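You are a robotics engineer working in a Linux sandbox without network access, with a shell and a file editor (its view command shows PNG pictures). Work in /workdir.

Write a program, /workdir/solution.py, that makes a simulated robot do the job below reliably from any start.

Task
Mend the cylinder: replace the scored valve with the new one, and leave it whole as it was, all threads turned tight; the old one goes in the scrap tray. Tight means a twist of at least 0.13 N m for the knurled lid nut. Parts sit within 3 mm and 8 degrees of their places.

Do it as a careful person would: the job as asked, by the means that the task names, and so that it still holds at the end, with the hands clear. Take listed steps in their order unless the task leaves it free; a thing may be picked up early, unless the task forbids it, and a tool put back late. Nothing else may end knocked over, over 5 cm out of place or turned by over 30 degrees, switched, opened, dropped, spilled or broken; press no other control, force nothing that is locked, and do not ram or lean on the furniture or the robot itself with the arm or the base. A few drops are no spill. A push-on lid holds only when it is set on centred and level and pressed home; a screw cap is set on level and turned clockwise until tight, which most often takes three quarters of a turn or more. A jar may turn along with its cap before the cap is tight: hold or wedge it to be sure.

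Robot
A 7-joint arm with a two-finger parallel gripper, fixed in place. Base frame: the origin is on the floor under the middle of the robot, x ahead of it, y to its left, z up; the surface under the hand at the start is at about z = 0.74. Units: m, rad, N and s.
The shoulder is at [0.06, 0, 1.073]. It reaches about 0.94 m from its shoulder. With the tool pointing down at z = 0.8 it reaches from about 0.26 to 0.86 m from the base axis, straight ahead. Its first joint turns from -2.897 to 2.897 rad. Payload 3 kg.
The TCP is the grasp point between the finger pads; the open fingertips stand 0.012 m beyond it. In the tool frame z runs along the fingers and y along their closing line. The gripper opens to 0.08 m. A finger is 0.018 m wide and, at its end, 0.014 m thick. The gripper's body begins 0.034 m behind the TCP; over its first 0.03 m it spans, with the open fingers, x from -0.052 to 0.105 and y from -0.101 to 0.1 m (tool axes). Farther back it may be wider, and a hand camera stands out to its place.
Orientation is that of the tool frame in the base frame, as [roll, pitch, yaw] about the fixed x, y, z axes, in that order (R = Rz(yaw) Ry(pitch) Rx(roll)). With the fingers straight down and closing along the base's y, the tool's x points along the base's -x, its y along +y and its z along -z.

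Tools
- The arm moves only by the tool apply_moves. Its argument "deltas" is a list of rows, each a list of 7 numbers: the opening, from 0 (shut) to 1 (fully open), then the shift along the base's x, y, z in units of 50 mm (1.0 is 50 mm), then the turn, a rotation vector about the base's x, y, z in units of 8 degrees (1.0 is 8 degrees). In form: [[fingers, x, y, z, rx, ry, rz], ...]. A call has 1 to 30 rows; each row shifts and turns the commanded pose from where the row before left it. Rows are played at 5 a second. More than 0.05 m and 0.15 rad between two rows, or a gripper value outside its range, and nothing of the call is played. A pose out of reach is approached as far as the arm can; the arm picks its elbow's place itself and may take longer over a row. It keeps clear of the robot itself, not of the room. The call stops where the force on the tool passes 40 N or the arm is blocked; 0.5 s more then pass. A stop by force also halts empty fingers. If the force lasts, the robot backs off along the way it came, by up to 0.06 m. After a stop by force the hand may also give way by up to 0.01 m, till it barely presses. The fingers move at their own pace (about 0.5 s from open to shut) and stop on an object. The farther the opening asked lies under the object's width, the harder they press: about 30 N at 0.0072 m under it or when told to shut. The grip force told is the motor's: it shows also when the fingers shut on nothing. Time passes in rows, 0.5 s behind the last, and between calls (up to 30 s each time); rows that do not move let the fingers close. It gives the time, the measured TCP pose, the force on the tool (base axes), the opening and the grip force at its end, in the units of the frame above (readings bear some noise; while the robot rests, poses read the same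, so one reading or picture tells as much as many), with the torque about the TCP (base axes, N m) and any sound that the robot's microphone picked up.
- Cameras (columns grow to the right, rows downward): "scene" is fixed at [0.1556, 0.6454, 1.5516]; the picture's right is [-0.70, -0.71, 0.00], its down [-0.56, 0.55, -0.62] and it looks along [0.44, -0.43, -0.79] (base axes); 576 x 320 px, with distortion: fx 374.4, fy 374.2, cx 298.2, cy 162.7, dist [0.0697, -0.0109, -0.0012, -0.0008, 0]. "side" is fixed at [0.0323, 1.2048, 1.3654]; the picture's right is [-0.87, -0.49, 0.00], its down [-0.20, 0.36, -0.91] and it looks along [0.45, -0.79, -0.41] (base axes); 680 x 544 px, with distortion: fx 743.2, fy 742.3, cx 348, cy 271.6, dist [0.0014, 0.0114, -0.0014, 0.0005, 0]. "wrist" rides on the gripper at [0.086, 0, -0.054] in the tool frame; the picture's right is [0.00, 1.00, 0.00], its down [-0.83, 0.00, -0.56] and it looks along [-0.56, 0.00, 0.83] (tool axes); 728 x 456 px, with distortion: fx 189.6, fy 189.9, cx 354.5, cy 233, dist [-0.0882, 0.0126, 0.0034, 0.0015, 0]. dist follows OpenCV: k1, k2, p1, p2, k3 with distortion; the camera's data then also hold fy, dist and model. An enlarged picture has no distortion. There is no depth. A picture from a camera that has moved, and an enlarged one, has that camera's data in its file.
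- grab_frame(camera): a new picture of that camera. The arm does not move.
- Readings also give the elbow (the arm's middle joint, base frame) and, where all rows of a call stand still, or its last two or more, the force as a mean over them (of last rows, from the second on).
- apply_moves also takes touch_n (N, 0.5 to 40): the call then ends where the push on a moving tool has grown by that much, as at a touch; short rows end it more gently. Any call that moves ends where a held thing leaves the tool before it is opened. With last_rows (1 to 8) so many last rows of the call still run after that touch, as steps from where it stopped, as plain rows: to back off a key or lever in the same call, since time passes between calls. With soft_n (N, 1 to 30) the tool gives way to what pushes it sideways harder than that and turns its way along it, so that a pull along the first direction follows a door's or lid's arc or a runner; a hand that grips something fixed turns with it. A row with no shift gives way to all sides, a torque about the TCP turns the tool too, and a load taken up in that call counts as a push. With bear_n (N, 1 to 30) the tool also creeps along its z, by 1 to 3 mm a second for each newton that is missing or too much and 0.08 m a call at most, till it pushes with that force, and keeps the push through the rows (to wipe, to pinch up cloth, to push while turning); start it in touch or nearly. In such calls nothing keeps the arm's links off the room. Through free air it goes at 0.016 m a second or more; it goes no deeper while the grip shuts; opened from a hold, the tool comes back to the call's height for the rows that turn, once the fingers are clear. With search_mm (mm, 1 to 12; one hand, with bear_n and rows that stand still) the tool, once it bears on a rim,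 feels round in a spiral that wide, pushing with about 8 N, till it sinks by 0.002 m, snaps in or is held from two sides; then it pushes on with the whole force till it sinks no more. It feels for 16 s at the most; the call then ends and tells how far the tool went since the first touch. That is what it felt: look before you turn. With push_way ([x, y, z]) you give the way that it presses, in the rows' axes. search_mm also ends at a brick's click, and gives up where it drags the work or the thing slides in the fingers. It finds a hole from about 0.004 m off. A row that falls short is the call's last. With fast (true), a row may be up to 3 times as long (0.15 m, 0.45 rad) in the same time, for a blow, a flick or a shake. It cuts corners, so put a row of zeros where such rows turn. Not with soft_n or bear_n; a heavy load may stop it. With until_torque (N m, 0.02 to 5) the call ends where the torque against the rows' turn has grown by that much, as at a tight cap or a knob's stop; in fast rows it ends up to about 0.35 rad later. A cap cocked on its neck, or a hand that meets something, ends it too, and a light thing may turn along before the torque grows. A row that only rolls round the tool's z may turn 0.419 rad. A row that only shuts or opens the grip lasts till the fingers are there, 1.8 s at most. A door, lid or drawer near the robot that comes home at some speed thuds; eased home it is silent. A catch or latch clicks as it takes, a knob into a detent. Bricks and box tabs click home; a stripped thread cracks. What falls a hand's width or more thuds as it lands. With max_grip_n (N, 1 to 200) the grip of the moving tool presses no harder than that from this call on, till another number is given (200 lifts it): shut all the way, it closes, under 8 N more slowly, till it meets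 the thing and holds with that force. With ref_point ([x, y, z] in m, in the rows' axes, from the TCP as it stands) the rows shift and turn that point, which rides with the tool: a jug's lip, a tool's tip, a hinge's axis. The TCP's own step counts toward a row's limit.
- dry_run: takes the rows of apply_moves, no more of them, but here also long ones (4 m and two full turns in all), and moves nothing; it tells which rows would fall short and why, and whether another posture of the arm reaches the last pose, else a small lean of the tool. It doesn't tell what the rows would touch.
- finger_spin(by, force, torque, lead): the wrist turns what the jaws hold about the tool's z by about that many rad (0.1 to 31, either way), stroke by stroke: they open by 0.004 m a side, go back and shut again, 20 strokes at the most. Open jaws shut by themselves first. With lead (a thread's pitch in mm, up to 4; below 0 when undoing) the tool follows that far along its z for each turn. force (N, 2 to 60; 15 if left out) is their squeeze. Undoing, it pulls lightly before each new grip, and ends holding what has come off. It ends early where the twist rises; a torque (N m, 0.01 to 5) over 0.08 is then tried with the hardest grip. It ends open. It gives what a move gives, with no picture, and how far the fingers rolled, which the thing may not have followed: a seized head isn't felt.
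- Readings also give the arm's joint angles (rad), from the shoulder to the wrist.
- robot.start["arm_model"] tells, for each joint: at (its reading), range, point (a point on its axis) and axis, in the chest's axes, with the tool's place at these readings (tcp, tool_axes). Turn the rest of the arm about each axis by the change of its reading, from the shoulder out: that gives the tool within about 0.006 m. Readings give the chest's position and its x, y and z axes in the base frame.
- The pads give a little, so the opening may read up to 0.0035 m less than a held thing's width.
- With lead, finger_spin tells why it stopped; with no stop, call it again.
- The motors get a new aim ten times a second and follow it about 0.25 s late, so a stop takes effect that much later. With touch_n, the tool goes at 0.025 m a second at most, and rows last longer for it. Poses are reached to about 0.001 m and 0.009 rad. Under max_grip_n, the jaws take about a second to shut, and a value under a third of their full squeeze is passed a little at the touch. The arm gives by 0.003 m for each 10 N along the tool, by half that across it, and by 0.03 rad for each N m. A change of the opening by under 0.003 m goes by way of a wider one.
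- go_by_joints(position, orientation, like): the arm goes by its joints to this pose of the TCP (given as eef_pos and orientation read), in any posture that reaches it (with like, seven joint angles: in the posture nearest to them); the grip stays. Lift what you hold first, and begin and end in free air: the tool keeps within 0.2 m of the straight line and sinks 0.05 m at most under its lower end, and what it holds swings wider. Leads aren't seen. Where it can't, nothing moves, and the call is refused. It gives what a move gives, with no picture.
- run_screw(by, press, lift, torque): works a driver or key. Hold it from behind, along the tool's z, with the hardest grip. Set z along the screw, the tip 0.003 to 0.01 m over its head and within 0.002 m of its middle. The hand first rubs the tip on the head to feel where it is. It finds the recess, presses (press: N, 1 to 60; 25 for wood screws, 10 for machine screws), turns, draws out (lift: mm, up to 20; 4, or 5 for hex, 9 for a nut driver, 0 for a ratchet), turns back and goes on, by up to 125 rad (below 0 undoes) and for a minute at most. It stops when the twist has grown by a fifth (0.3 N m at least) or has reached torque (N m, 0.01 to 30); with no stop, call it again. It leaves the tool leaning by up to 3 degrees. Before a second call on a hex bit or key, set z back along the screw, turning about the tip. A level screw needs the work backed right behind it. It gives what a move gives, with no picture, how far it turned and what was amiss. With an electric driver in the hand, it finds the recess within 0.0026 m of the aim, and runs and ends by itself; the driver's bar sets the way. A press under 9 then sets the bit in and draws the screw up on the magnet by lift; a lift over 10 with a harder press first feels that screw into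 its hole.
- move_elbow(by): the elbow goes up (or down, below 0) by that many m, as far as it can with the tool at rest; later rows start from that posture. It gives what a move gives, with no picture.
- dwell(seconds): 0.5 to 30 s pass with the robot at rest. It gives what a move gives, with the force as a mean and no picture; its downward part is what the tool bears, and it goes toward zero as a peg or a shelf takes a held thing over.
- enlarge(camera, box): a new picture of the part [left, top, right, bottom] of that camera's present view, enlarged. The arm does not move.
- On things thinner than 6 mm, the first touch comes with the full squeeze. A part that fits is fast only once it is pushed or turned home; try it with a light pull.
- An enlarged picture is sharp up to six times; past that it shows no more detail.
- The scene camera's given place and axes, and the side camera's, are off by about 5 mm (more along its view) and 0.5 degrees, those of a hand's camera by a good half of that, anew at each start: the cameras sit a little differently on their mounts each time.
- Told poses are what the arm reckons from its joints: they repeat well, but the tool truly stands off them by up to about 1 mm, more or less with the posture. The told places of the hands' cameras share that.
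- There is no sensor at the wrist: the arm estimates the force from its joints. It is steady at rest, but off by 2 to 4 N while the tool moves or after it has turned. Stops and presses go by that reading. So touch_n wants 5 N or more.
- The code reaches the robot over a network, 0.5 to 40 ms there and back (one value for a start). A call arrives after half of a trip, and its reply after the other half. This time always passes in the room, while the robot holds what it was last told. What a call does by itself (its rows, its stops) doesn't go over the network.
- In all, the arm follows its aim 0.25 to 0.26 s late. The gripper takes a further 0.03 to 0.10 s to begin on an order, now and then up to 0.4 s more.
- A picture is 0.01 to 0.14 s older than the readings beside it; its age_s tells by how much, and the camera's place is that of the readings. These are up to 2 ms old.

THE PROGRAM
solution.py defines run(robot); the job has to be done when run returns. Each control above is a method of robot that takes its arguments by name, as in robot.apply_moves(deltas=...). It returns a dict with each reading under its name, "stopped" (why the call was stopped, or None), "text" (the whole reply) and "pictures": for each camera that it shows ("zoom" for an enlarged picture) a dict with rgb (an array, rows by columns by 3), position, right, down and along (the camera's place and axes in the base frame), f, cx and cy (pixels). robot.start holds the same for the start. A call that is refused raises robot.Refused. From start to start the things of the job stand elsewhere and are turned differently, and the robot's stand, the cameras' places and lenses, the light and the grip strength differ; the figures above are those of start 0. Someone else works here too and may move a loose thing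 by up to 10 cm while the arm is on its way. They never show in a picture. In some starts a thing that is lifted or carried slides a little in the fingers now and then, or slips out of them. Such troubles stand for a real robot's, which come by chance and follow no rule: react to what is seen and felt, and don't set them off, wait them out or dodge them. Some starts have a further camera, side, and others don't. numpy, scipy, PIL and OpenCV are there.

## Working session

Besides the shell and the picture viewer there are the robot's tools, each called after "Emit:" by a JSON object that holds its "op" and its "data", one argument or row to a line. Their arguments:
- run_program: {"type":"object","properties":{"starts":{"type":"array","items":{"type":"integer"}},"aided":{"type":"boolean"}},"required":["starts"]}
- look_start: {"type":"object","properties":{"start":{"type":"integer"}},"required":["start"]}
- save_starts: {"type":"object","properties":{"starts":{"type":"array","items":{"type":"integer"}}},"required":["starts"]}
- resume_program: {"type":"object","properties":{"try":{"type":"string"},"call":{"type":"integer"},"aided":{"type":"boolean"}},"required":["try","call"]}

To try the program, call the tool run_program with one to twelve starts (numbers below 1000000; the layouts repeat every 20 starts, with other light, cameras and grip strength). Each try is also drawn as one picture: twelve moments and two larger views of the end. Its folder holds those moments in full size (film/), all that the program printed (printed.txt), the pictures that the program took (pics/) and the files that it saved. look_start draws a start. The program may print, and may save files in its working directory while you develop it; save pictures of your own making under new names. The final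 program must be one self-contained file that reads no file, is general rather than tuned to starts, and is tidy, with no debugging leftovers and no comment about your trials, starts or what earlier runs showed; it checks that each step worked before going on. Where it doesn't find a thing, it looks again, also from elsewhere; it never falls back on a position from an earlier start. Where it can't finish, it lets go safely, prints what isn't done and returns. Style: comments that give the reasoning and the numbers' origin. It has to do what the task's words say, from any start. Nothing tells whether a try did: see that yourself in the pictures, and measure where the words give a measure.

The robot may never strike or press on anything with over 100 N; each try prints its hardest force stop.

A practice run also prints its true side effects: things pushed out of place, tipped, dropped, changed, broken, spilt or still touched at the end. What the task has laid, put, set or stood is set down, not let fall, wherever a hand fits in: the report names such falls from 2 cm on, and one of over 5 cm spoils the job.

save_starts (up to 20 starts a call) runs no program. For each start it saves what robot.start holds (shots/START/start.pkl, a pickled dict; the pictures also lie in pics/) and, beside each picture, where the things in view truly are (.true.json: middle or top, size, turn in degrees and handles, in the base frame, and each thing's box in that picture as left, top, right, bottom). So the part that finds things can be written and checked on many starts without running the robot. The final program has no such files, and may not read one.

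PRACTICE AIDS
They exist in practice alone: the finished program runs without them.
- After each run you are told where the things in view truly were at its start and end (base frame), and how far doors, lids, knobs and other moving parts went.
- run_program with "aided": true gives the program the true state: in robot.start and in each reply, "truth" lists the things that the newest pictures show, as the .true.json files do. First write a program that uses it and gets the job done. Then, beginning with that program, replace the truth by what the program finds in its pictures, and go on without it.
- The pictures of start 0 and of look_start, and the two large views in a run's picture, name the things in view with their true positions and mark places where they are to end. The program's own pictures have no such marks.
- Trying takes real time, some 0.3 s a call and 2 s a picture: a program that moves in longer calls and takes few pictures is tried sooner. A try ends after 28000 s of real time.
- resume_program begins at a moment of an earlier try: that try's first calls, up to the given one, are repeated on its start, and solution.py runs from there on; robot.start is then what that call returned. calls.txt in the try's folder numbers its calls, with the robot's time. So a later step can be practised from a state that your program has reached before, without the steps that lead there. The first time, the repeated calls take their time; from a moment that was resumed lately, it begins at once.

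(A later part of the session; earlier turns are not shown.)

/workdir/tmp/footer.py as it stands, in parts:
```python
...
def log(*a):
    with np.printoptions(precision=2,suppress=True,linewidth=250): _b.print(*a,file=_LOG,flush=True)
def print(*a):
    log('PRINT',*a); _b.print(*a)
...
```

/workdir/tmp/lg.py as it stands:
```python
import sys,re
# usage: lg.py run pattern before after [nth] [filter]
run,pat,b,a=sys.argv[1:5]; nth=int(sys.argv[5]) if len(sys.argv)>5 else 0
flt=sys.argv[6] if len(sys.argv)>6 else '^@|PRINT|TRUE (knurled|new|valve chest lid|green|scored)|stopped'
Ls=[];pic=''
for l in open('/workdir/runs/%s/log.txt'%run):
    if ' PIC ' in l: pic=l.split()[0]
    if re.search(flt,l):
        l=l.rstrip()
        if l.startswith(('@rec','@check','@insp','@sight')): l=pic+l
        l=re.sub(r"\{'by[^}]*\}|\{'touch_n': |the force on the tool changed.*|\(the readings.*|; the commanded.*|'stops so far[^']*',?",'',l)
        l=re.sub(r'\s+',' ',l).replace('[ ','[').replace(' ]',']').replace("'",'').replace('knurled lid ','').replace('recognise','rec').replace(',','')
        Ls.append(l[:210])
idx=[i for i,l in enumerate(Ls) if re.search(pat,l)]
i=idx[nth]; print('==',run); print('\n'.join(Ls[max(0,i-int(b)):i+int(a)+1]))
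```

```bash
cd /workdir && head -c 9000 runs/022_start40/log.txt | cut -c1-260
```

```text
#1 look_round>measure_cylinder>find_cylinder>spot_cylinder>look  t 1.1 [ 494.9  -49.4 1025.2] [-3.141, 0.002, 3.142] F [0.1, -0.4, 0.6] Tz -0.03 w 0.08 0.0 q7 -0.106 
      TRUE new valve 0.591 0.543 0.751 -131.0 0
      TRUE green valve chest 0.605 0.345 0.811 -90.0 0
      TRUE valve chest lid 0.605 0.345 0.824 -90.0 0
      TRUE knurled lid nut 0.62 0.316 0.834 -90.0 0
      TRUE knurled lid nut 0.59 0.374 0.834 -90.0 0
      TRUE scrap tray 0.582 0.105 0.746 -99.0 0
#2 PIC look_round>measure_cylinder>find_cylinder>spot_cylinder>look
#3 look_round>measure_cylinder>find_cylinder>spot_cylinder>look  t 2.2 [ 494.9  -49.4 1025.2] [-3.141, 0.002, 3.142] F [0.3, -0.6, 0.7] Tz -0.06 w 0.08 0.0 q7 -0.106 
#4 PIC look_round>measure_cylinder>find_cylinder>spot_cylinder>look
#5 look_round>measure_cylinder>rise_to_view>move  t 3.1 [ 494.7  -49.2 1040.4] [-3.141, 0.002, 3.142] F [1.3, 0.1, -0.2] Tz 0.11 w 0.08 0.1 q7 -0.106 
#6 look_round>measure_cylinder>rise_to_view>move  t 5.9 [ 527.6  353.6 1040.3] [-3.141, 0.0, 3.142] F [0.5, -0.9, 1.9] Tz -0.04 w 0.08 0.0 q7 0.698 
      TRUE lagged steam cylinder 0.605 0.345 0.789 -90.0 0
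      TRUE shallow blue tray 0.619 0.592 0.746 -89.0 0
#7 look_round>measure_cylinder>look  t 7.0 [ 527.7  353.1 1040.4] [3.14, 0.002, 3.142] F [1.5, -0.2, 2.5] Tz 0.03 w 0.08 0.1 q7 0.695 
#8 PIC look_round>measure_cylinder>look
#9 look_round>measure_cylinder>move  t 8.8 [604.1 349.5 884.7] [3.141, 0.0, -3.133] F [1.2, -0.1, -0.5] Tz 0.07 w 0.08 0.0 q7 0.703 
      TRUE valve chest leaflet 0.922 0.235 0.873 -91.0 0
#10 look_round>measure_cylinder>look  t 9.8 [604.5 349.  884.4] [3.141, 0.0, -3.135] F [0.9, 1.7, 0.0] Tz 0.12 w 0.08 0.1 q7 0.703 
#11 PIC look_round>measure_cylinder>look
#12 look_round>measure_cylinder>move  t 13.0 [602.  349.  885.1] [-3.138, 0.002, -1.489] F [0.1, -2.9, -1.6] Tz 0.05 w 0.08 0.1 q7 -0.794 
#13 look_round>measure_cylinder>look  t 14.1 [602. 349. 885.] [-3.138, 0.002, -1.491] F [0.2, -3.3, -0.6] Tz 0.03 w 0.08 0.1 q7 -0.792 
#14 PIC look_round>measure_cylinder>look
#15 look_round>measure_cylinder>move  t 16.9 [599.9 344.4 884.9] [3.138, -0.002, 0.005] F [0.5, -2.1, -0.9] Tz 0.14 w 0.08 0.0 q7 -2.157 
#16 look_round>measure_cylinder>look  t 17.9 [599.8 344.7 885. ] [3.138, -0.002, 0.002] F [0.5, -2.2, -1.0] Tz 0.24 w 0.08 0.0 q7 -2.154 
#17 PIC look_round>measure_cylinder>look
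#18 look_round>measure_cylinder>move  t 19.8 [586.  400.4 952.1] [3.14, 0.002, -0.789] F [0.3, -3.7, -0.7] Tz 0.06 w 0.08 0.1 q7 -1.403 
#19 look_round>measure_cylinder>look  t 20.8 [585.8 400.6 951.9] [3.14, 0.002, -0.785] F [-0.3, -3.2, -0.7] Tz 0.11 w 0.08 0.0 q7 -1.407 
#20 PIC look_round>measure_cylinder>look
#21 look_round>measure_cylinder>move  t 22.7 [522.8 340.5 922.4] [-3.138, 0.005, -1.553] F [-0.8, -1.5, -0.5] Tz 0.17 w 0.08 0.0 q7 -0.728 
#22 look_round>measure_cylinder>look  t 23.7 [522.9 340.8 922.3] [-3.14, 0.004, -1.548] F [-1.2, -1.9, -0.6] Tz 0.16 w 0.08 0.1 q7 -0.731 
#23 PIC look_round>measure_cylinder>look
#24 look_round>measure_cylinder>move  t 25.9 [604.8 344.8 868.7] [-3.14, 0.002, -1.567] F [0.1, -0.7, -0.9] Tz 0.1 w 0.0 25.9 q7 -0.721 
#25 look_round>measure_cylinder>move  t 26.7 [605.  344.8 843.9] [-3.14, 0.002, -1.567] F [-0.3, -1.9, -1.5] Tz 0.12 w 0.0 25.9 q7 -0.695 
#26 look_round>measure_cylinder>feel {'touch_n': 5} t 28.0 [604.7 344.5 840.6] [-3.14, 0.002, -1.567] F [1.6, 1.3, 2.4] Tz 0.03 w 0.0 26.2 q7 -0.693 ['stopped in row 4: the force on the tool changed by as much as was asked; the commanded pose now lies on the r
#27 look_round>measure_cylinder>move  t 29.5 [605.3 345.5 868.5] [-3.14, 0.002, -1.567] F [1.2, -0.1, 0.6] Tz 0.08 w 0.0 26.0 q7 -0.712 
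@measure_cylinder [605.6 344.9 793.9] [ 0.  0. 90.] [-3.1 -2.4  0. ] [ 0.1 -0.2  0.1] 0.8238766780664737 0.8026 [0.7, 0.83, 0.87, 0.88, 0.59, 0.8]
#28 look_round>survey>rise_to_view>move  t 32.4 [ 605.4  344.7 1031. ] [3.138, 0.002, -1.574] F [0.7, 1.2, 1.6] Tz 0.07 w 0.08 0.0 q7 -0.82 
#29 look_round>survey>rise_to_view>move  t 35.3 [ 525.5  345.7 1031.7] [3.141, 0.002, 3.133] F [1.8, 2.1, 2.7] Tz -0.11 w 0.08 0.0 q7 0.716 
#30 look_round>survey>look>look  t 36.3 [ 525.6  345.7 1031.8] [-3.142, 0.0, 3.136] F [0.6, 2.4, 2.9] Tz -0.13 w 0.08 0.1 q7 0.71 
#31 PIC look_round>survey>look>look
@spot_tray 0.24 [617.8 587.3 735.9] [ 0.  0. 91.] 0.6 [211.2    0.52   0.57]
@spot_tray 0.13 [578.4 109.8 735.9] [ 0.   0.  80.2] 0.58 [43.53  0.82  0.69]
@survey [826.6 234.8 731.9] [ 0.  0. 89.] 266
#32 look_round>find>overviews>rise_to_view>move  t 38.0 [ 525.6  345.7 1031.8] [-3.142, 0.0, 3.136] F [0.6, 2.4, 2.6] Tz -0.1 w 0.08 0.2 q7 0.71 
#33 look_round>find>overviews>rise_to_view>move  t 38.8 [ 555.3  345.9 1032. ] [-3.142, -0.002, 3.136] F [-0.1, 2.8, 2.5] Tz -0.14 w 0.08 0.0 q7 0.707 
      TRUE valve chest leaflet 0.922 0.235 0.873 -91.0 0
#34 look_round>find>overviews>look>look  t 39.8 [ 555.2  345.6 1031.6] [-3.142, 0.0, 3.136] F [1.1, 3.7, 3.7] Tz -0.13 w 0.08 0.1 q7 0.707 
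#35 PIC look_round>find>overviews>look>look
#36 look_round>find>recognise>look>look  t 41.2 [ 555.2  345.6 1031.6] [-3.142, 0.0, 3.136] F [0.7, 3.6, 3.3] Tz -0.21 w 0.08 0.1 q7 0.707 
#37 PIC look_round>find>recognise>look>look
@recognise new valve [602. 345. 827.] 0
#38 look_round>find>recognise>look>look  t 43.8 [ 555.2  345.6 1031.6] [-3.142, 0.0, 3.136] F [1.4, 3.6, 3.6] Tz -0.21 w 0.08 0.0 q7 0.707 
#39 PIC look_round>find>recognise>look>look
@recognise new valve [590. 543. 743.] (0.67, 61, '[591.2 543.5 743.4] [ 0.   0.  51.5]')
#40 look_round>find>recognise>look>look  t 46.1 [ 555.2  345.6 1031.6] [-3.142, 0.0, 3.136] F [1.4, 3.2, 4.3] Tz -0.19 w 0.08 0.0 q7 0.707 
#41 PIC look_round>find>recognise>look>look
@recognise new valve [579. 316. 789.] 0
#42 look_round>find>recognise>look>look  t 48.8 [ 555.2  345.6 1031.6] [-3.142, 0.0, 3.136] F [1.7, 2.7, 4.7] Tz -0.15 w 0.08 0.0 q7 0.707 
#43 PIC look_round>find>recognise>look>look
@recognise new valve [579. 343. 765.] 0
#44 look_round>find>recognise>look>look  t 51.6 [ 555.2  345.6 1031.6] [-3.142, 0.0, 3.136] F [1.8, 3.0, 4.6] Tz -0.13 w 0.08 0.0 q7 0.707 
#45 PIC look_round>find>recognise>look>look
@recognise new valve [579. 372. 770.] 0
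#46 look_round>find>recognise>look>look  t 54.7 [ 555.2  345.6 1031.6] [-3.142, 0.0, 3.136] F [1.9, 3.1, 3.8] Tz -0.14 w 0.08 0.1 q7 0.707 
#47 PIC look_round>find>recognise>look>look
@recognise new valve [620. 468. 743.] 0
#48 look_round>find>recognise>look>look  t 57.3 [ 555.2  345.6 1031.6] [-3.142, 0.0, 3.136] F [2.2, 2.9, 3.7] Tz -0.14 w 0.08 0.1 q7 0.707 
#49 PIC look_round>find>recognise>look>look
@recognise new valve [616. 169. 744.] 0
#50 look_round>find>recognise>look>look  t 60.2 [ 555.2  345.6 1031.6] [-3.142, 0.0, 3.136] F [2.3, 2.9, 3.2] Tz -0.17 w 0.08 0.1 q7 0.707 
#51 PIC look_round>find>recognise>look>look
@recognise new valve [788. 657. 739.] 0
#52 look_round>find>recognise>look>look  t 62.3 [ 555.2  345.6 1031.6] [-3.142, 0.0, 3.136] F [2.5, 3.0, 3.0] Tz -0.16 w 0.08 0.1 q7 0.707 
#53 PIC look_round>find>recognise>look>look
@recognise new valve [593. 345. 827.] 0
#54 look_round>find>overviews>rise_to_view>move  t 64.2 [ 555.2  345.6 1031.6] [-3.142, 0.0, 3.136] F [2.6, 2.8, 2.9] Tz -0.16 w 0.08 0.1 q7 0.707 
#55 look_round>find>overviews>rise_to_view>move  t 67.1 [ 606.2  385.1 1031.2] [3.14, -0.005, -1.571] F [1.7, 1.3, 1.4] Tz -0.02 w 0.08 0.1 q7 -0.742 
#56 look_round>find>overviews>look>look  t 68.1 [ 605.9  385.2 1031.1] [-3.142, -0.005, -1.574] F [1.6, 1.8, 1.3] Tz -0.11 w 0.08 0.1 q7 -0.737 
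#57 PIC look_round>find>overviews>look>look
#58 look_round>find>recognise>look>look  t 69.5 [ 605.9  385.2 1031.1] [-3.142, -0.005, -1.574] F [1.1, 1.3, 1.2] Tz -0.03 w 0.08 0.1 q7 -0.737 
#59 PIC look_round>find>recognise>look>look
@recognise new valve [606. 342. 827.] 0
#60 look_round>find>recognise>look>look  t 71.8 [ 605.9  385.2 1031.1] [-3.142, -0.005, -1.574] F [0.6, 0.5, 1.6] Tz -0.04 w 0.08 0.1 q7 -0.737 
#61 PIC look_round>find>recognise>look>look
@recognise new valve [590. 546. 743.] (0.8, 159, '[591.1 542.  743.4] [ 0.   0.  49.2]')
#62 take>straddle>choose_grasp>can_go>reaches every row is in reach
@choose_grasp nut -0.36 [620.6 315.9 833.9] [ 0. -0. 90.] 0.031
#63 take>straddle>visit_cylinder>travel>move  t 74.7 [ 605.9  385.2 1031.1] [-3.142, -0.005, -1.574] F [-0.2, 0.9, 0.8] Tz 0.0 w 0.0311 0.0 q7 -0.737 
#64 take>straddle>visit_cylinder>travel>move  t 76.2 [620.9 316.5 868.9] [-3.142, -0.005, -1.574] F [0.6, -0.5, 1.7] Tz 0.15 w 0.0311 0.0 q7 -0.738 
#65 take>straddle>visit_cylinder>travel>move  t 77.0 [620.8 316.  868.5] [-3.142, -0.005, -1.574] F [0.6, -0.2, 0.9] Tz 0.12 w 0.0311 0.1 q7 -0.738 
#66 take>straddle>visit_cylinder>sight_cylinder>look>look  t 78.0 [620.8 316.  868.5] [-3.142, -0.005, -1.574] F [0.5, -0.2, 0.9] Tz 0.11 w 0.0311 0.1 q7 -0.738 
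#67 PIC take>straddle>visit_cylinder>sight_cylinder>look>look
@cylinder_in [605.7 344.9 815.9] [ 0.  0. 90.] 0.89
#68 take>straddle>sight>recognise>look>look  t 79.2 [620.8 316.  868.5]
```

```bash
cd /workdir && for s in 46; do echo == $s; awk '/screw_on/{f=1} f' runs/022_start$s/log.txt | grep -E "TRUE knurled|@tighten|spin|PRINT|@inspect|@seat|stroke \{'until" | cut -c1-330; done
```

```text
== 46
      TRUE knurled lid nut 0.496 -0.155 0.865 -140.0 0
      TRUE knurled lid nut 0.589 -0.284 0.868 -140.0 0
      TRUE knurled lid nut 0.59 -0.285 0.848 -139.0 0
      TRUE knurled lid nut 0.59 -0.285 0.847 -139.0 0
      TRUE knurled lid nut 0.591 -0.285 0.847 -139.0 0
      TRUE knurled lid nut 0.591 -0.285 0.838 -139.0 0
@seat nut (0, 0) [-0.  -0.3  4.4] [ 0.  -0.3  0.2]
#338 screw_on>run_down>spin {'by': 28.274333882308138, 'force': 40, 'torque': 0.6, 'lead': 1.0} t 751.3 [ 590.6 -285.2  845.2] [-3.14, 0.007, 0.258] F [0.8, 2.1, -3.6] Tz 0.14 w 0.029 0.1 q7 2.054 ['fingers rolled: 19.373', 'strokes: 7']
      TRUE knurled lid nut 0.591 -0.285 0.835 -170.0 0
#339 screw_on>run_down>spin {'by': 8.901333882308137, 'force': 40, 'torque': 0.6, 'lead': 1.0} t 788.4 [ 590.9 -284.8  846. ] [-3.133, 0.004, 0.778] F [2.4, 0.5, -2.9] Tz -0.02 w 0.029 0.2 q7 1.593 ['fingers rolled: 8.901', 'strokes: 4']
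      TRUE knurled lid nut 0.591 -0.285 0.834 -157.0 0
@inspect nut 0.83 [-0.3 -0.1  0.1] [0. 0. 0.] 0.02
      TRUE knurled lid nut 0.545 -0.106 0.747 42.0 0
      TRUE knurled lid nut 0.544 -0.106 0.767 42.0 0
      TRUE knurled lid nut 0.544 -0.106 0.766 42.0 0
      TRUE knurled lid nut 0.544 -0.106 0.865 42.0 0
      TRUE knurled lid nut 0.609 -0.225 0.867 43.0 0
      TRUE knurled lid nut 0.609 -0.225 0.848 43.0 0
      TRUE knurled lid nut 0.61 -0.224 0.847 43.0 0
      TRUE knurled lid nut 0.61 -0.223 0.848 43.0 0
      TRUE knurled lid nut 0.611 -0.223 0.848 43.0 0
      TRUE knurled lid nut 0.611 -0.223 0.838 42.0 0
@seat nut (0, 0) [ 0.1 -0.1  4.4] [-0.1 -0.   0.3]
#381 screw_on>run_down>spin {'by': 28.274333882308138, 'force': 40, 'torque': 0.6, 'lead': 1.0} t 903.6 [ 609.7 -223.   844.1] [3.14, 0.007, 0.433] F [1.3, 0.9, -3.4] Tz 0.29 w 0.029 0.0 q7 2.012 ['fingers rolled: 19.199', 'strokes: 7']
      TRUE knurled lid nut 0.61 -0.223 0.835 21.0 0
#382 screw_on>run_down>spin {'by': 9.075333882308136, 'force': 40, 'torque': 0.6, 'lead': 1.0} t 940.4 [ 609.3 -223.1  842.8] [-3.14, 0.011, 0.774] F [2.6, 0.7, -2.7] Tz 0.25 w 0.029 0.0 q7 1.714 ['fingers rolled: 9.076', 'strokes: 4']
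      TRUE knurled lid nut 0.61 -0.223 0.834 25.0 0
@inspect nut 0.86 [-0.1 -0.2  0. ] [ 0.  0. -0.] 0.01
#408 tighten>spin {'by': 12.566370614359172, 'force': 40, 'torque': 0.6} t 1015.7 [ 589.7 -285.2  844.8] [-3.138, 0.005, 0.777] F [1.9, -0.3, -3.7] Tz -0.07 w 0.029 0.1 q7 1.578 ['fingers rolled: 12.566', 'strokes: 5']
      TRUE knurled lid nut 0.591 -0.285 0.834 -163.0 0
      TRUE knurled lid nut 0.61 -0.223 0.834 24.0 0
#412 tighten>spin {'by': 12.566370614359172, 'force': 40, 'torque': 0.6} t 1062.5 [ 589.8 -285.4  843.7] [-3.138, 0.009, 0.777] F [1.1, 0.3, -4.7] Tz 0.09 w 0.029 0.0 q7 1.592 ['fingers rolled: 12.566', 'strokes: 5']
      TRUE knurled lid nut 0.59 -0.285 0.834 -165.0 0
#417 tighten>stroke {'until_torque': 0.1045} t 1072.0 [ 589.7 -285.2  841.3] [-3.138, -0.004, -2.548] F [1.1, 1.7, 1.1] Tz 0.01 w 0.0178 21.6 q7 -1.068 
      TRUE knurled lid nut 0.59 -0.285 0.834 -166.0 0
#421 tighten>stroke {'until_torque': 0.1045} t 1075.7 [ 589.5 -285.2  841.2] [-3.139, -0.003, -2.372] F [0.5, -0.3, 2.3] Tz 0.1 w 0.0178 20.8 q7 -1.225 ['stopped in row 2: the torque grew by the amount asked; the commanded pose is now the measured one']
      TRUE knurled lid nut 0.59 -0.285 0.834 -165.0 0
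#425 tighten>stroke {'until_torque': 0.1045} t 1079.1 [ 589.6 -284.9  841.5] [-3.138, -0.003, -2.354] F [0.2, -1.0, 0.2] Tz 0.03 w 0.018 21.0 q7 -1.241 ['stopped in row 2: the torque grew by the amount asked; the commanded pose is now the measured one']
      TRUE knurled lid nut 0.589 -0.285 0.834 -166.0 0
#429 tighten>stroke {'until_torque': 0.1045} t 1082.6 [ 588.9 -284.8  841.6] [-3.136, -0.012, -2.365] F [-1.1, -0.1, 1.1] Tz -0.01 w 0.018 20.8 q7 -1.222 ['stopped in row 2: the torque grew by the amount asked; the commanded pose is now the measured one']
@tighten 0.1045 3
#455 tighten>spin {'by': 12.566370614359172, 'force': 40, 'torque': 0.6} t 1151.3 [ 607.9 -224.   844. ] [3.14, 0.0, 0.782] F [1.8, 2.0, -3.2] Tz 0.29 w 0.029 0.0 q7 1.702 ['fingers rolled: 12.566', 'strokes: 5']
      TRUE knurled lid nut 0.609 -0.223 0.834 21.0 0
#462 tighten>spin {'by': 12.566370614359172, 'force': 40, 'torque': 0.6} t 1201.0 [ 609.4 -221.3  844.5] [-3.142, -0.002, 0.78] F [2.1, 2.0, -2.8] Tz 0.28 w 0.029 0.0 q7 1.707 ['fingers rolled: 12.566', 'strokes: 5']
      TRUE knurled lid nut 0.609 -0.223 0.834 18.0 0
#469 tighten>stroke {'until_torque': 0.10300000000000001} t 1211.4 [ 608.8 -222.7  841.5] [3.134, -0.002, -2.377] F [0.8, 0.1, 0.6] Tz -0.02 w 0.018 21.2 q7 -1.112 ['stopped in row 2: the torque grew by the amount asked; the commanded pose is now the measured one']
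#473 tighten>stroke {'until_torque': 0.10300000000000001} t 1215.0 [ 609.  -222.3  841.3] [3.133, -0.002, -2.393] F [-1.5, -0.8, -1.1] Tz -0.21 w 0.018 20.6 q7 -1.098 ['stopped in row 3: the torque grew by the amount asked; the commanded pose is now the measured one']
      TRUE knurled lid nut 0.61 -0.223 0.834 18.0 0
#477 tighten>stroke {'until_torque': 0.10300000000000001} t 1218.8 [ 609.1 -222.6  842.4] [3.131, -0.002, -2.435] F [-1.4, 0.6, -0.9] Tz 0.0 w 0.018 20.8 q7 -1.061 ['stopped in row 3: the torque grew by the amount asked; the commanded pose is now the measured one']
      TRUE knurled lid nut 0.609 -0.223 0.834 18.0 0
#481 tighten>stroke {'until_torque': 0.10300000000000001} t 1223.2 [ 609.2 -222.6  842.1] [3.133, 0.0, -2.484] F [1.1, 1.5, 0.3] Tz -0.01 w 0.0178 21.0 q7 -1.018 ['stopped in row 4: the torque grew by the amount asked; the commanded pose is now the measured one']
      TRUE knurled lid nut 0.61 -0.223 0.834 18.0 0
@tighten 0.10300000000000001 4
PRINT The new valve is in, both nuts are tight and the old valve is in the scrap tray.
```

```bash
cd /workdir && grep -h "@measure_cylinder" runs/01[5-9]*/log.txt runs/02*/log.txt | sed 's/\[ */[/g' | awk '{print}' | sort -u -k2,4 | cut -c1-150 | head -60; cat tmp/nuts2.py
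```

```text
@measure_cylinder [290.1 636.9 802.4] [0.    0.  134.8] [1.3 -0.9 -1.4] [0.3 0.4 0.1] 0.897212493152044 0.8024 [0.83, 0.95, 0.91, 0.93, 0.74, 0.89]
@measure_cylinder [290.2 636.8 802.4] [0.    0.  134.8] [1.4 -1.1 -1.7] [0.3 0.3 0.1] 0.9088228320629055 0.8024 [0.88, 0.93, 0.91, 0.94, 0.75, 0.9]
@measure_cylinder [599.9 -254.7  801.5] [0.   0.  45.2] [-0.2 -0.5  0.6] [0.   0.2 -0. ] 0.9250911925603361 0.8015 [0.92, 0.95, 0.93, 0.96, 0.52, 0.74
@measure_cylinder [601.4 -255.4  802.4] [0.   0.  44.8] [1.3 -1.7 -3. ] [0.1  0.  -0. ] 0.8858180093187867 0.8024 [0.84, 0.89, 0.89, 0.93, 0.69, 0.89]
@measure_cylinder [601.4 -255.5  802.6] [0.   0.  44.8] [1.4 -1.6 -3.3] [0.1 0.  0.1] 0.8770438901904458 0.8026 [0.85, 0.88, 0.88, 0.96, 0.69, 0.89]
@measure_cylinder [604.6 395.2 802. ] [0.  0. 90.] [2.5  0.9 -2.2] [-0.  -0.2 -0.1] 0.8877050917898188 0.8019999999999999 [0.85, 0.88, 0.92, 0.95, 0.7
@measure_cylinder [604.7 344.3 802.2] [0.   0.  89.9] [0.6  1.9 -0.7] [-0.2  0.3 -0.1] 0.9220265053255853 0.8021999999999999 [0.89, 0.95, 0.93, 0.95, 
@measure_cylinder [604.7 344.5 802.1] [0.   0.  90.1] [0.3  1.6 -0.6] [-0.2  0.4 -0.2] 0.9076337227587115 0.8020999999999999 [0.9, 0.96, 0.9, 0.94, 0.
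@measure_cylinder [604.7 344.7 803.1] [0.   0.  90.1] [-3.5  2.   1.2] [-0.1 -0.  -0.1] 0.874380861623479 0.8030999999999999 [0.77, 0.88, 0.89, 0.93, 
@measure_cylinder [604.7 395.4 802.3] [0.  0. 90.] [3.6  1.  -0.2] [0.1 0.3 0.2] 0.9401308680013165 0.8023 [0.93, 0.95, 0.95, 0.96, 0.84, 0.93]
@measure_cylinder [604.8 295.  802.1] [0.  0. 90.] [2.   3.7 -0.6] [-0.1 -0.   0.1] 0.919282559137031 0.8020999999999999 [0.88, 0.94, 0.92, 0.95, 0.79
@measure_cylinder [604.8 295.4 802.6] [0.   0.  90.1] [1.4 -0.4 -2. ] [0.2 0.4 0.1] 0.91096549759625 0.8026 [0.87, 0.96, 0.91, 0.96, 0.77, 0.91]
@measure_cylinder [604.8 344.4 802.2] [0.   0.  90.2] [0.5  2.  -0.8] [-0.1  0.3 -0.3] 0.9305074523577901 0.8021999999999999 [0.84, 0.95, 0.94, 0.94, 
@measure_cylinder [604.9 394.8 802. ] [0.  0. 90.] [1.2 0.6 3.1] [-0.1 -0.2 -0.1] 0.9344344381177947 0.8019999999999999 [0.91, 0.95, 0.93, 0.95, 0.85,
@measure_cylinder [605.  394.6 802.3] [0.   0.  90.1] [-0.6  1.1  3.1] [0.1 -0.1  0.2] 0.9366105623044734 0.8023 [0.9, 0.97, 0.94, 0.97, 0.82, 0.93]
@measure_cylinder [605.2 344.7 802.2] [0.   0.  89.9] [-1.4 -1.1 -1.4] [-0.2  0.1  0.2] 0.8943723099353701 0.8021999999999999 [0.88, 0.93, 0.89, 0.91,
@measure_cylinder [605.2 344.7 802.4] [0.  0. 90.] [-1.2 -0.8 -1.5] [-0.2  0.1  0.1] 0.8611891011955884 0.8024 [0.75, 0.93, 0.88, 0.92, 0.74, 0.84]
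@measure_cylinder [605.2 344.8 802.2] [0.   0.  89.9] [-1.5 -0.9 -1.5] [-0.2  0.2  0.2] 0.9086585087840875 0.8021999999999999 [0.89, 0.94, 0.9, 0.92, 
@measure_cylinder [605.2 394.4 802.3] [0.  0. 90.] [-0.3  1.2  1.5] [0.2  0.2 -0.1] 0.9279881552753029 0.8023 [0.89, 0.94, 0.93, 0.98, 0.83, 0.93]
@measure_cylinder [605.2 394.5 802.4] [0.   0.  90.1] [-0.3  1.3  1.6] [0.2  0.2 -0.1] 0.9274873941190279 0.8024 [0.87, 0.93, 0.93, 0.97, 0.8, 0.93]
@measure_cylinder [605.3 394.6 802.4] [0.   0.  89.8] [-0.4  1.4 -2.8] [0.3 0.1 0.5] 0.7717187287804887 0.8024 [0.75, 0.79, 0.84, 0.57, 0.73, 0.84]
@measure_cylinder [605.4 395.3 802.7] [0.   0.  89.7] [-1.   2.4 -2. ] [-0.2  0.3  0.1] 0.9108700032678041 0.8027 [0.91, 0.9, 0.91, 0.96, 0.8, 0.92]
@measure_cylinder [605.5 394.8 802.3] [0.   0.  89.9] [-0.6  1.3 -2.6] [0.3 0.1 0.4] 0.8559267525279014 0.8023 [0.76, 0.88, 0.87, 0.87, 0.72, 0.84]
@measure_cylinder [605.6 344.9 793.9] [0.  0. 90.] [-3.1 -2.4  0. ] [0.1 -0.2  0.1] 0.8238766780664737 0.8026 [0.7, 0.83, 0.87, 0.88, 0.59, 0.8]
@measure_cylinder [654.  294.8 801.8] [0.   0.  90.3] [-1.1  0.3  2.4] [-0.1  0.4 -0.3] 0.8603867450028758 0.8018 [0.78, 0.86, 0.87, 0.92, 0.72, 0.85]
@measure_cylinder [654.2 296.2 801.1] [0.   0.  89.9] [-1.1  0.5  3.9] [-0.  -0.2 -0. ] 0.8839826558792268 0.8010999999999999 [0.89, 0.86, 0.88, 0.96,
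@measure_cylinder [654.3 294.4 801.6] [0.   0.  90.1] [1.9 4.1 4. ] [-0.4 -0.   0.3] 0.9377768047625735 0.8016 [0.93, 0.95, 0.94, 0.96, 0.69, 0.94]
@measure_cylinder [654.3 296.2 801.1] [0.   0.  89.9] [-1.6  0.6  3.7] [0.  -0.1  0.1] 0.8730822129985428 0.8010999999999999 [0.93, 0.89, 0.89, 0.72, 
@measure_cylinder [654.6 295.6 802.3] [0.   0.  90.1] [-1.5 -1.   2. ] [0.2 0.1 0.2] 0.9337459455693313 0.8023 [0.87, 0.95, 0.94, 0.96, 0.8, 0.92]
@measure_cylinder [654.9 295.  802.1] [0.  0. 90.] [-1.5 -0.5 -0. ] [0.1 -0.   0.4] 0.8427011385258727 0.8020999999999999 [0.77, 0.87, 0.89, 0.96, 0.7
@measure_cylinder [654.9 295.  802.2] [0.   0.  89.9] [-1.5 -0.7  0.1] [0.1 0.  0.4] 0.900744464428171 0.8021999999999999 [0.8, 0.9, 0.91, 0.92, 0.72,
@measure_cylinder [654.9 295.9 801.9] [0.  0. 90.] [0.1  0.9 -1.1] [0.3 -0.2 -0.1] 0.9263993247623719 0.8019 [0.92, 0.93, 0.93, 0.97, 0.78, 0.84]
@measure_cylinder [655.1 295.  802.2] [0.  0. 90.] [0.6  1.4 -2.5] [-0.5  0.2  0.1] 0.9076479180456769 0.8021999999999999 [0.88, 0.93, 0.89, 0.95, 0.8
@measure_cylinder [655.1 344.6 803.2] [0.   0.  89.9] [-2.5 -2.2  1.4] [-0.3  0.   0.4] 0.8996773490214944 0.8031999999999999 [0.77, 0.9, 0.9, 0.93, 0
@measure_cylinder [655.4 245.5 802.8] [0.   0.  89.8] [2.8 0.8 0.2] [0.1 -0.2  0.3] 0.9243939008184411 0.8028 [0.88, 0.95, 0.92, 0.95, 0.75, 0.93]
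@measure_cylinder [655.6 294.9 802.5] [0.   0.  89.9] [-1.4 -1.2 -3. ] [-0.   0.   0.4] 0.9169334449249668 0.8025 [0.88, 0.95, 0.92, 0.98, 0.78, 0.91]
@measure_cylinder [704.  345.2 802.2] [0.   0.  89.8] [-0.1  1.4  4.5] [0.2 -0.2  0.4] 0.891858503622221 0.8021999999999999 [0.85, 0.93, 0.46, 0.97, 0
@measure_cylinder [704.6 345.3 802.3] [0.  0. 90.] [2.9 1.9 2.2] [-0.1 -0.2 -0.1] 0.9314902623795933 0.8023 [0.93, 0.93, 0.93, 0.95, 0.74, 0.92]
@measure_cylinder [704.7 395.  802.1] [0.  0. 90.] [1.   2.4 -3.9] [0.2  0.2 -0.1] 0.9226408032329743 0.8020999999999999 [0.9, 0.95, 0.93, 0.96, 0.78,
@measure_cylinder [704.7 395.5 802.1] [0.  0. 90.] [-3.1 -2.8  1.2] [0.2 -0.   0.2] 0.9332137930753672 0.8020999999999999 [0.88, 0.93, 0.94, 0.97, 0.8
@measure_cylinder [704.8 345.2 802.1] [0.  0. 90.] [2.8 1.7 2.2] [-0.1 -0.2 -0. ] 0.9181110968009744 0.8020999999999999 [0.9, 0.91, 0.92, 0.96, 0.75, 
@measure_cylinder [704.8 345.2 802.2] [0.   0.  90.1] [2.6 1.8 2.4] [-0.1 -0.1 -0.2] 0.8967826367686829 0.8021999999999999 [0.92, 0.9, 0.9, 0.93, 0.75
@measure_cylinder [705.2 294.9 802.4] [0.  0. 90.] [-0.9 -0.3 -1.4] [0.  -0.1  0. ] 0.9232164379616081 0.8024 [0.92, 0.95, 0.93, 0.94, 0.76, 0.9]
@measure_cylinder [705.2 344.  802. ] [0.   0.  90.1] [1.9  0.  -1.7] [0.1  0.  -0.5] 0.9168069539974468 0.8019999999999999 [0.83, 0.92, 0.92, 0.94, 0
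@measure_cylinder [705.3 294.8 802.5] [0.  0. 90.] [-0.6 -0.2 -1.7] [0.  -0.1  0. ] 0.9167604455518774 0.8025 [0.91, 0.94, 0.93, 0.93, 0.76, 0.91]
@measure_cylinder [707.7 -147.9  802.5] [0.   0.  45.1] [0.8 -1.  -5.2] [0.4  0.2 -0.1] 0.9122181159226204 0.8025 [0.85, 0.92, 0.93, 0.93, 0.71, 0.9]
@measure_cylinder [707.8 -148.   802.5] [0.   0.  45.1] [1.1 -1.4 -5. ] [0.3  0.1 -0.1] 0.8825795360073692 0.8025 [0.86, 0.92, 0.86, 0.95, 0.58, 0.91]
@measure_cylinder [707.9 -147.8  802.1] [0.   0.  44.9] [0.4  2.4 -3.2] [0.3 -0.2  0.1] 0.8442931076962419 0.8020999999999999 [0.73, 0.83, 0.85, 0.85,
import re,glob,sys
for f in sorted(glob.glob('/workdir/runs/%s/log.txt'%sys.argv[1])):
    cur=None; last=None; out=[]; g=0; xy=None
    for l in open(f):
        m=re.match(r'#\d+ (\S+).* t \S+ \[\s*(\S+)\s+(\S+)\s+(\S+)\s*\].* w \S+ (\S+) q7',l)
        if m:
            if cur is not None and tag!=m[1].split('>')[2:3] : cur.append((tag[0][:3] if tag else '-',last))
            tag=m[1].split('>')[2:3]; xy=(float(m[2])/1e3,float(m[3])/1e3)
            if 'resists' in l: g=max(g,float(m[5]))
            if cur is not None and 'inspect' in l:
                a0=cur[0][1][1]; s=' '.join('%s:%d'%(t,(a0-v[1]+180)%360-180) for t,v in cur[1:] if t in('spi','res')); print(f.split('/')[-2],g,cur[0][1],s,felt); cur=None
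        m=re.match(r'\s+TRUE knurled lid nut (\S+) (\S+) (\S+) (\S+) (\S+)',l)
        if m and xy and abs(float(m[1])-xy[0])+abs(float(m[2])-xy[1])<.015: last=(float(m[3]),float(m[4]),int(m[5]))
        if l.startswith('@seat nut'): cur=[('seat',last)]; felt=[]; g=0
        if l.startswith('@resists'): felt.append(int(l.split()[1]))
```

```bash
cd /workdir && cat > tmp/nuts3.py <<'E'
import re,glob,sys
# nut angle past the yaw at which it was set on its stud
for f in sorted(glob.glob('/workdir/runs/%s/log.txt'%sys.argv[1])):
    nuts=[]; last=None; g=0; out=[]; xy=None
    for l in open(f):
        m=re.match(r'#\d+ (\S+).* t \S+ \[\s*(\S+)\s+(\S+)\s+(\S+)\s*\].* w \S+ (\S+) q7',l)
        if m:
            xy=(float(m[2])/1e3,float(m[3])/1e3)
            if 'stroke' in l: g=max(g,float(m[5]))
        m=re.match(r'\s+TRUE knurled lid nut (\S+) (\S+) (\S+) (\S+) (\S+)',l)
        if m:
            p=[float(m[i]) for i in range(1,6)]
            if xy and abs(p[0]-xy[0])+abs(p[1]-xy[1])<.015: last=p
            for n in nuts:
                if abs(n['p'][0]-p[0])+abs(n['p'][1]-p[1])<.015 and p[2]<.8385: n['now']=p
        if l.startswith('@seat nut') and '?' not in l: 
            nuts=[n for n in nuts if abs(n['p'][0]-last[0])+abs(n['p'][1]-last[1])>.015]+[dict(p=last,now=last)]
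        if l.startswith('@tighten'): out.append(l.split()[-1])
    print(f.split('/')[-2],'grip',g,[(n['now'][2],(n['p'][3]-n['now'][3]+180)%360-180) for n in nuts],out)
E
python tmp/nuts3.py '022*'; python tmp/lg.py 022_start43 "PRINT The new valve: it lies" 14 60 | cut -c1-230
```

```text
022_start24 grip 21.6 [(0.834, 29.0), (0.834, 24.0)] ['2', '4', '3']
022_start40 grip 0 [] []
022_start41 grip 29.5 [(0.834, 46.0), (0.834, 31.0)] ['3', '4']
022_start42 grip 26.6 [(0.834, 27.0), (0.834, 28.0)] ['3', '3']
022_start43 grip 32.8 [(0.834, 33.0), (0.834, 36.0)] ['4', '4']
022_start45 grip 23.8 [(0.834, 22.0), (0.834, 26.0)] ['4', '1', '4']
022_start46 grip 21.6 [(0.834, 27.0), (0.834, 24.0)] ['3', '4']
022_start47 grip 29.7 [(0.834, 36.0), (0.834, 32.0)] ['2', '4', '3']
022_start48 grip 22.5 [(0.834, 22.0), (0.834, 24.0)] ['4', '3']
022_start49 grip 42.4 [(0.834, 32.0), (0.834, 33.0)] ['4', '4']
022_start50 grip 41.5 [(0.834, 37.0), (0.834, 38.0)] ['4', '4']
022_start51 grip 23.6 [(0.834, 28.0), (0.834, 27.0)] ['3', '3']
== 022_start43
#156@check_hold scored valve 0.9 [-0.2 0.5 8.8] [0. 0.1 -0.6] 0.01
 TRUE scored valve 0.604 0.345 0.863 -90.0 0
 TRUE scored valve 0.59 0.157 0.865 -90.0 0
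 TRUE scored valve 0.59 0.157 0.836 -90.0 0
@spot_tray 0.13 [590.7 157.1 745.1] [0. 0. 109.5] 0.56 [42.27 0.6 0.73]
#163@check_hold scored valve 0.91 [-0.2 0.5 8.8] [0. 0.1 -0.8] 0.02
 TRUE scored valve 0.591 0.156 0.777 -90.0 0
#166 scrap>set_down>feel 6} t 447.0 [590.5 156.9 761.1] [3.14 0.002 -1.569] F [0.8 -0.5 1.1] Tz -0.03 w 0.0215 32.1 q7 -0.983 [stopped in row 16: 
 TRUE scored valve 0.59 0.157 0.751 -90.0 0
#170@rec scored valve [590. 157. 752.] (0.96 171 [590.5 156.6 752.6] [0. 0. 89.8])
@spot_tray 0.13 [582.4 482.9 745.1] [0. 0. 104.] 0.08 [0. 0. 0.]
@spot_tray 0.13 [587. 157.2 745.1] [0. 0. 109.2] 0.62 [44.48 0.79 0.73]
@choose_grasp new valve 6.55 [548. 549.5 761.7] [0. -30. 157.6] 0.034
#183@rec new valve [542. 552. 753.] (0.94 141 [542.6 553.9 752.6] [0. 0. 156.6])
PRINT The new valve: it lies otherwise than it seemed to.
#188@rec new valve [543. 554. 753.] (0.94 145 [542.5 553.9 752.6] [0. 0. 156.8])
@choose_grasp new valve -0.05 [548. 551.5 761.1] [0. -0. 156.8] 0.034
#194@rec new valve [542. 554. 753.] (0.98 187 [543.2 553.6 752.6] [0. 0. 157.3])
#195 take>straddle>feel 6} t 485.1 [548.1 552.6 766.] [3.136 0.004 -0.395] F [-0.8 -0.4 1.7] Tz 0.05 w 0.0341 0.1 q7 -1.6 [stopped in row 18: 
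PRINT The new valve: the fingers met something beside it.
#200@rec new valve [543. 554. 753.] (0.98 176 [542.9 553.2 752.6] [0. 0. 157.6])
@choose_grasp new valve -0.01 [548.5 550.9 761.1] [-0. -0. -22.4] 0.034
#206@rec new valve [543. 553. 753.] (0.96 171 [543.2 553.6 752.6] [0. 0. 157.4])
#207 take>straddle>feel 6} t 504.5 [548. 549.6 766.1] [-3.134 0.0 2.746] F [-1.7 -1.6 1.5] Tz -0.03 w 0.0345 0.7 q7 1.302 [stopped in row 18: 
PRINT The new valve: the fingers met something beside it.
#212@rec new valve [543. 554. 753.] (0.95 174 [543.2 553.3 752.6] [0. 0. 157.5])
@choose_grasp new valve 0.43 [537.7 555.6 767.1] [0. -0. 157.5] 0.034
#218@rec new valve [543. 553. 753.] (0.98 187 [543. 553.3 752.6] [0. 0. 157.4])
 TRUE new valve 0.543 0.553 0.752 -23.0 1
 TRUE new valve 0.543 0.554 0.771 -23.0 1
#227@check_hold new valve 0.95 [5.1 0.5 15.2] [-1.2 -2. -1.3] 0.05
 TRUE new valve 0.544 0.553 0.858 -23.0 1
 TRUE new valve 0.606 0.345 0.858 -91.0 3
 TRUE new valve 0.607 0.345 0.837 -91.0 3
#232@check_hold new valve 0.89 [5.1 0.5 15.3] [-1.2 -2. -0.8] 0.04
@cylinder_in [604.8 344.6 803.1] [0. 0. 90.1] 0.85
 TRUE new valve 0.607 0.345 0.817 -91.0 3
#237@check_hold new valve 0.93 [5.1 0.6 15.3] [-1.2 -2. -0.9] 0.0
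 TRUE new valve 0.606 0.343 0.816 -91.0 3
 TRUE new valve 0.605 0.344 0.817 -91.0 3
 TRUE new valve 0.606 0.343 0.817 -91.0 3
 TRUE new valve 0.605 0.344 0.817 -91.0 3
#242 seat>feel 6} t 547.7 [605.1 351.5 825.2] [-3.124 -0.035 -1.583] F [-1.3 2.2 0.7] Tz 0.12 w 0.021 32.0 q7 -0.709 [stopped in row 6: 
 TRUE new valve 0.605 0.345 0.81 -91.0 3
 TRUE new valve 0.605 0.345 0.809 -91.0 0
@seat new valve (0 0) [1.3 0.2 -0.5] [0.2 -0. 0.1]
@cylinder_in [604.7 344.6 803.1] [0. 0. 90.] 0.78
@cylinder_in [604.3 344.9 803.1] [0. 0. 90.1] 0.84
#252@inspect new valve 0.82 [-0.2 -0.1 -0.1] [0. 0. -1.1] 0.06
@choose_grasp chest -0.35 [441.1 203.2 754.1] [0.2 -0. 89.9] 0.066
#258@rec chest [441. 203. 749.] (0.93 211 [441.3 203.1 749.] [0.1 -0.1 89.9])
 TRUE green valve chest 0.441 0.202 0.789 -90.0 0
#264@check_hold chest 0.75 [-0. 0.1 5.5] [0. -0.1 -0.4] -0.01
#265 seat>visit_cylinder>travel>move t 581.9 [440.9 203.2 875.] [3.138 0.002 -1.578] F [0.6 0.1 -0.9] Tz -0.11 w 0.0 25.2 q7 -1.051 [stopped in row 4: the held thing left the tool
 TRUE green valve chest 0.439 0.201 0.749 -92.0 0
@seat ? NameError("name offset is not defined")
PRINT The chest: it slipped out of the fingers.
#270@rec chest [441. 203. 869.] 0
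#276@rec chest [437. 199. 749.] (0.81 267 [438.3 200. 750.1] [0. 0. 88.7])
@choose_grasp chest -0.36 [438.3 200. 755.6] [0. -0. 88.7] 0.066
#282@rec chest [438. 200. 750.] (0.92 211 [438.8 201. 748.9] [0.2 -0.1 88.4])
 TRUE green valve chest 0.439 0.201 0.789 -92.0 0
#290@check_hold chest 0.76 [-0.6 0.2 5.4] [-0.1 -0. 0.] 0.08
 TRUE green valve chest 0.438 0.201 0.869 -92.0 0
 TRUE green valve chest 0.605 0.345 0.871 -90.0 0
 TRUE green valve chest 0.605 0.345 0.872 -90.0 0
#295@check_hold chest 0.8 [-0.6 0.1 5.5] [0.2 -0.2 -0.] 0.05
@cylinder_in [605. 344.5 803.1] [0. 0. 89.9] 0.8
 TRUE green valve chest 0.605 0.345 0.852 -90.0 0
#300@check_hold chest 0.82 [-0.6 0.2 5.5] [0.2 -0.2 0.] -0.01
 TRUE green valve chest 0.605 0.344 0.852 -90.0 0
 TRUE green valve chest 0.605 0.344 0.851 -90.0 0
#303 seat>feel 6} t 629.5 [604.3 343.5 852.4] [3.14 -0.003 -1.571] F [0.7 -0.3 -4.5] Tz 0.06 w 0.0539 32.1 q7 -0.757 [stopped in row 5: 
 TRUE green valve chest 0.605 0.343 0.847 -90.0 0
 TRUE green valve chest 0.605 0.344 0.851 -90.0 0
```

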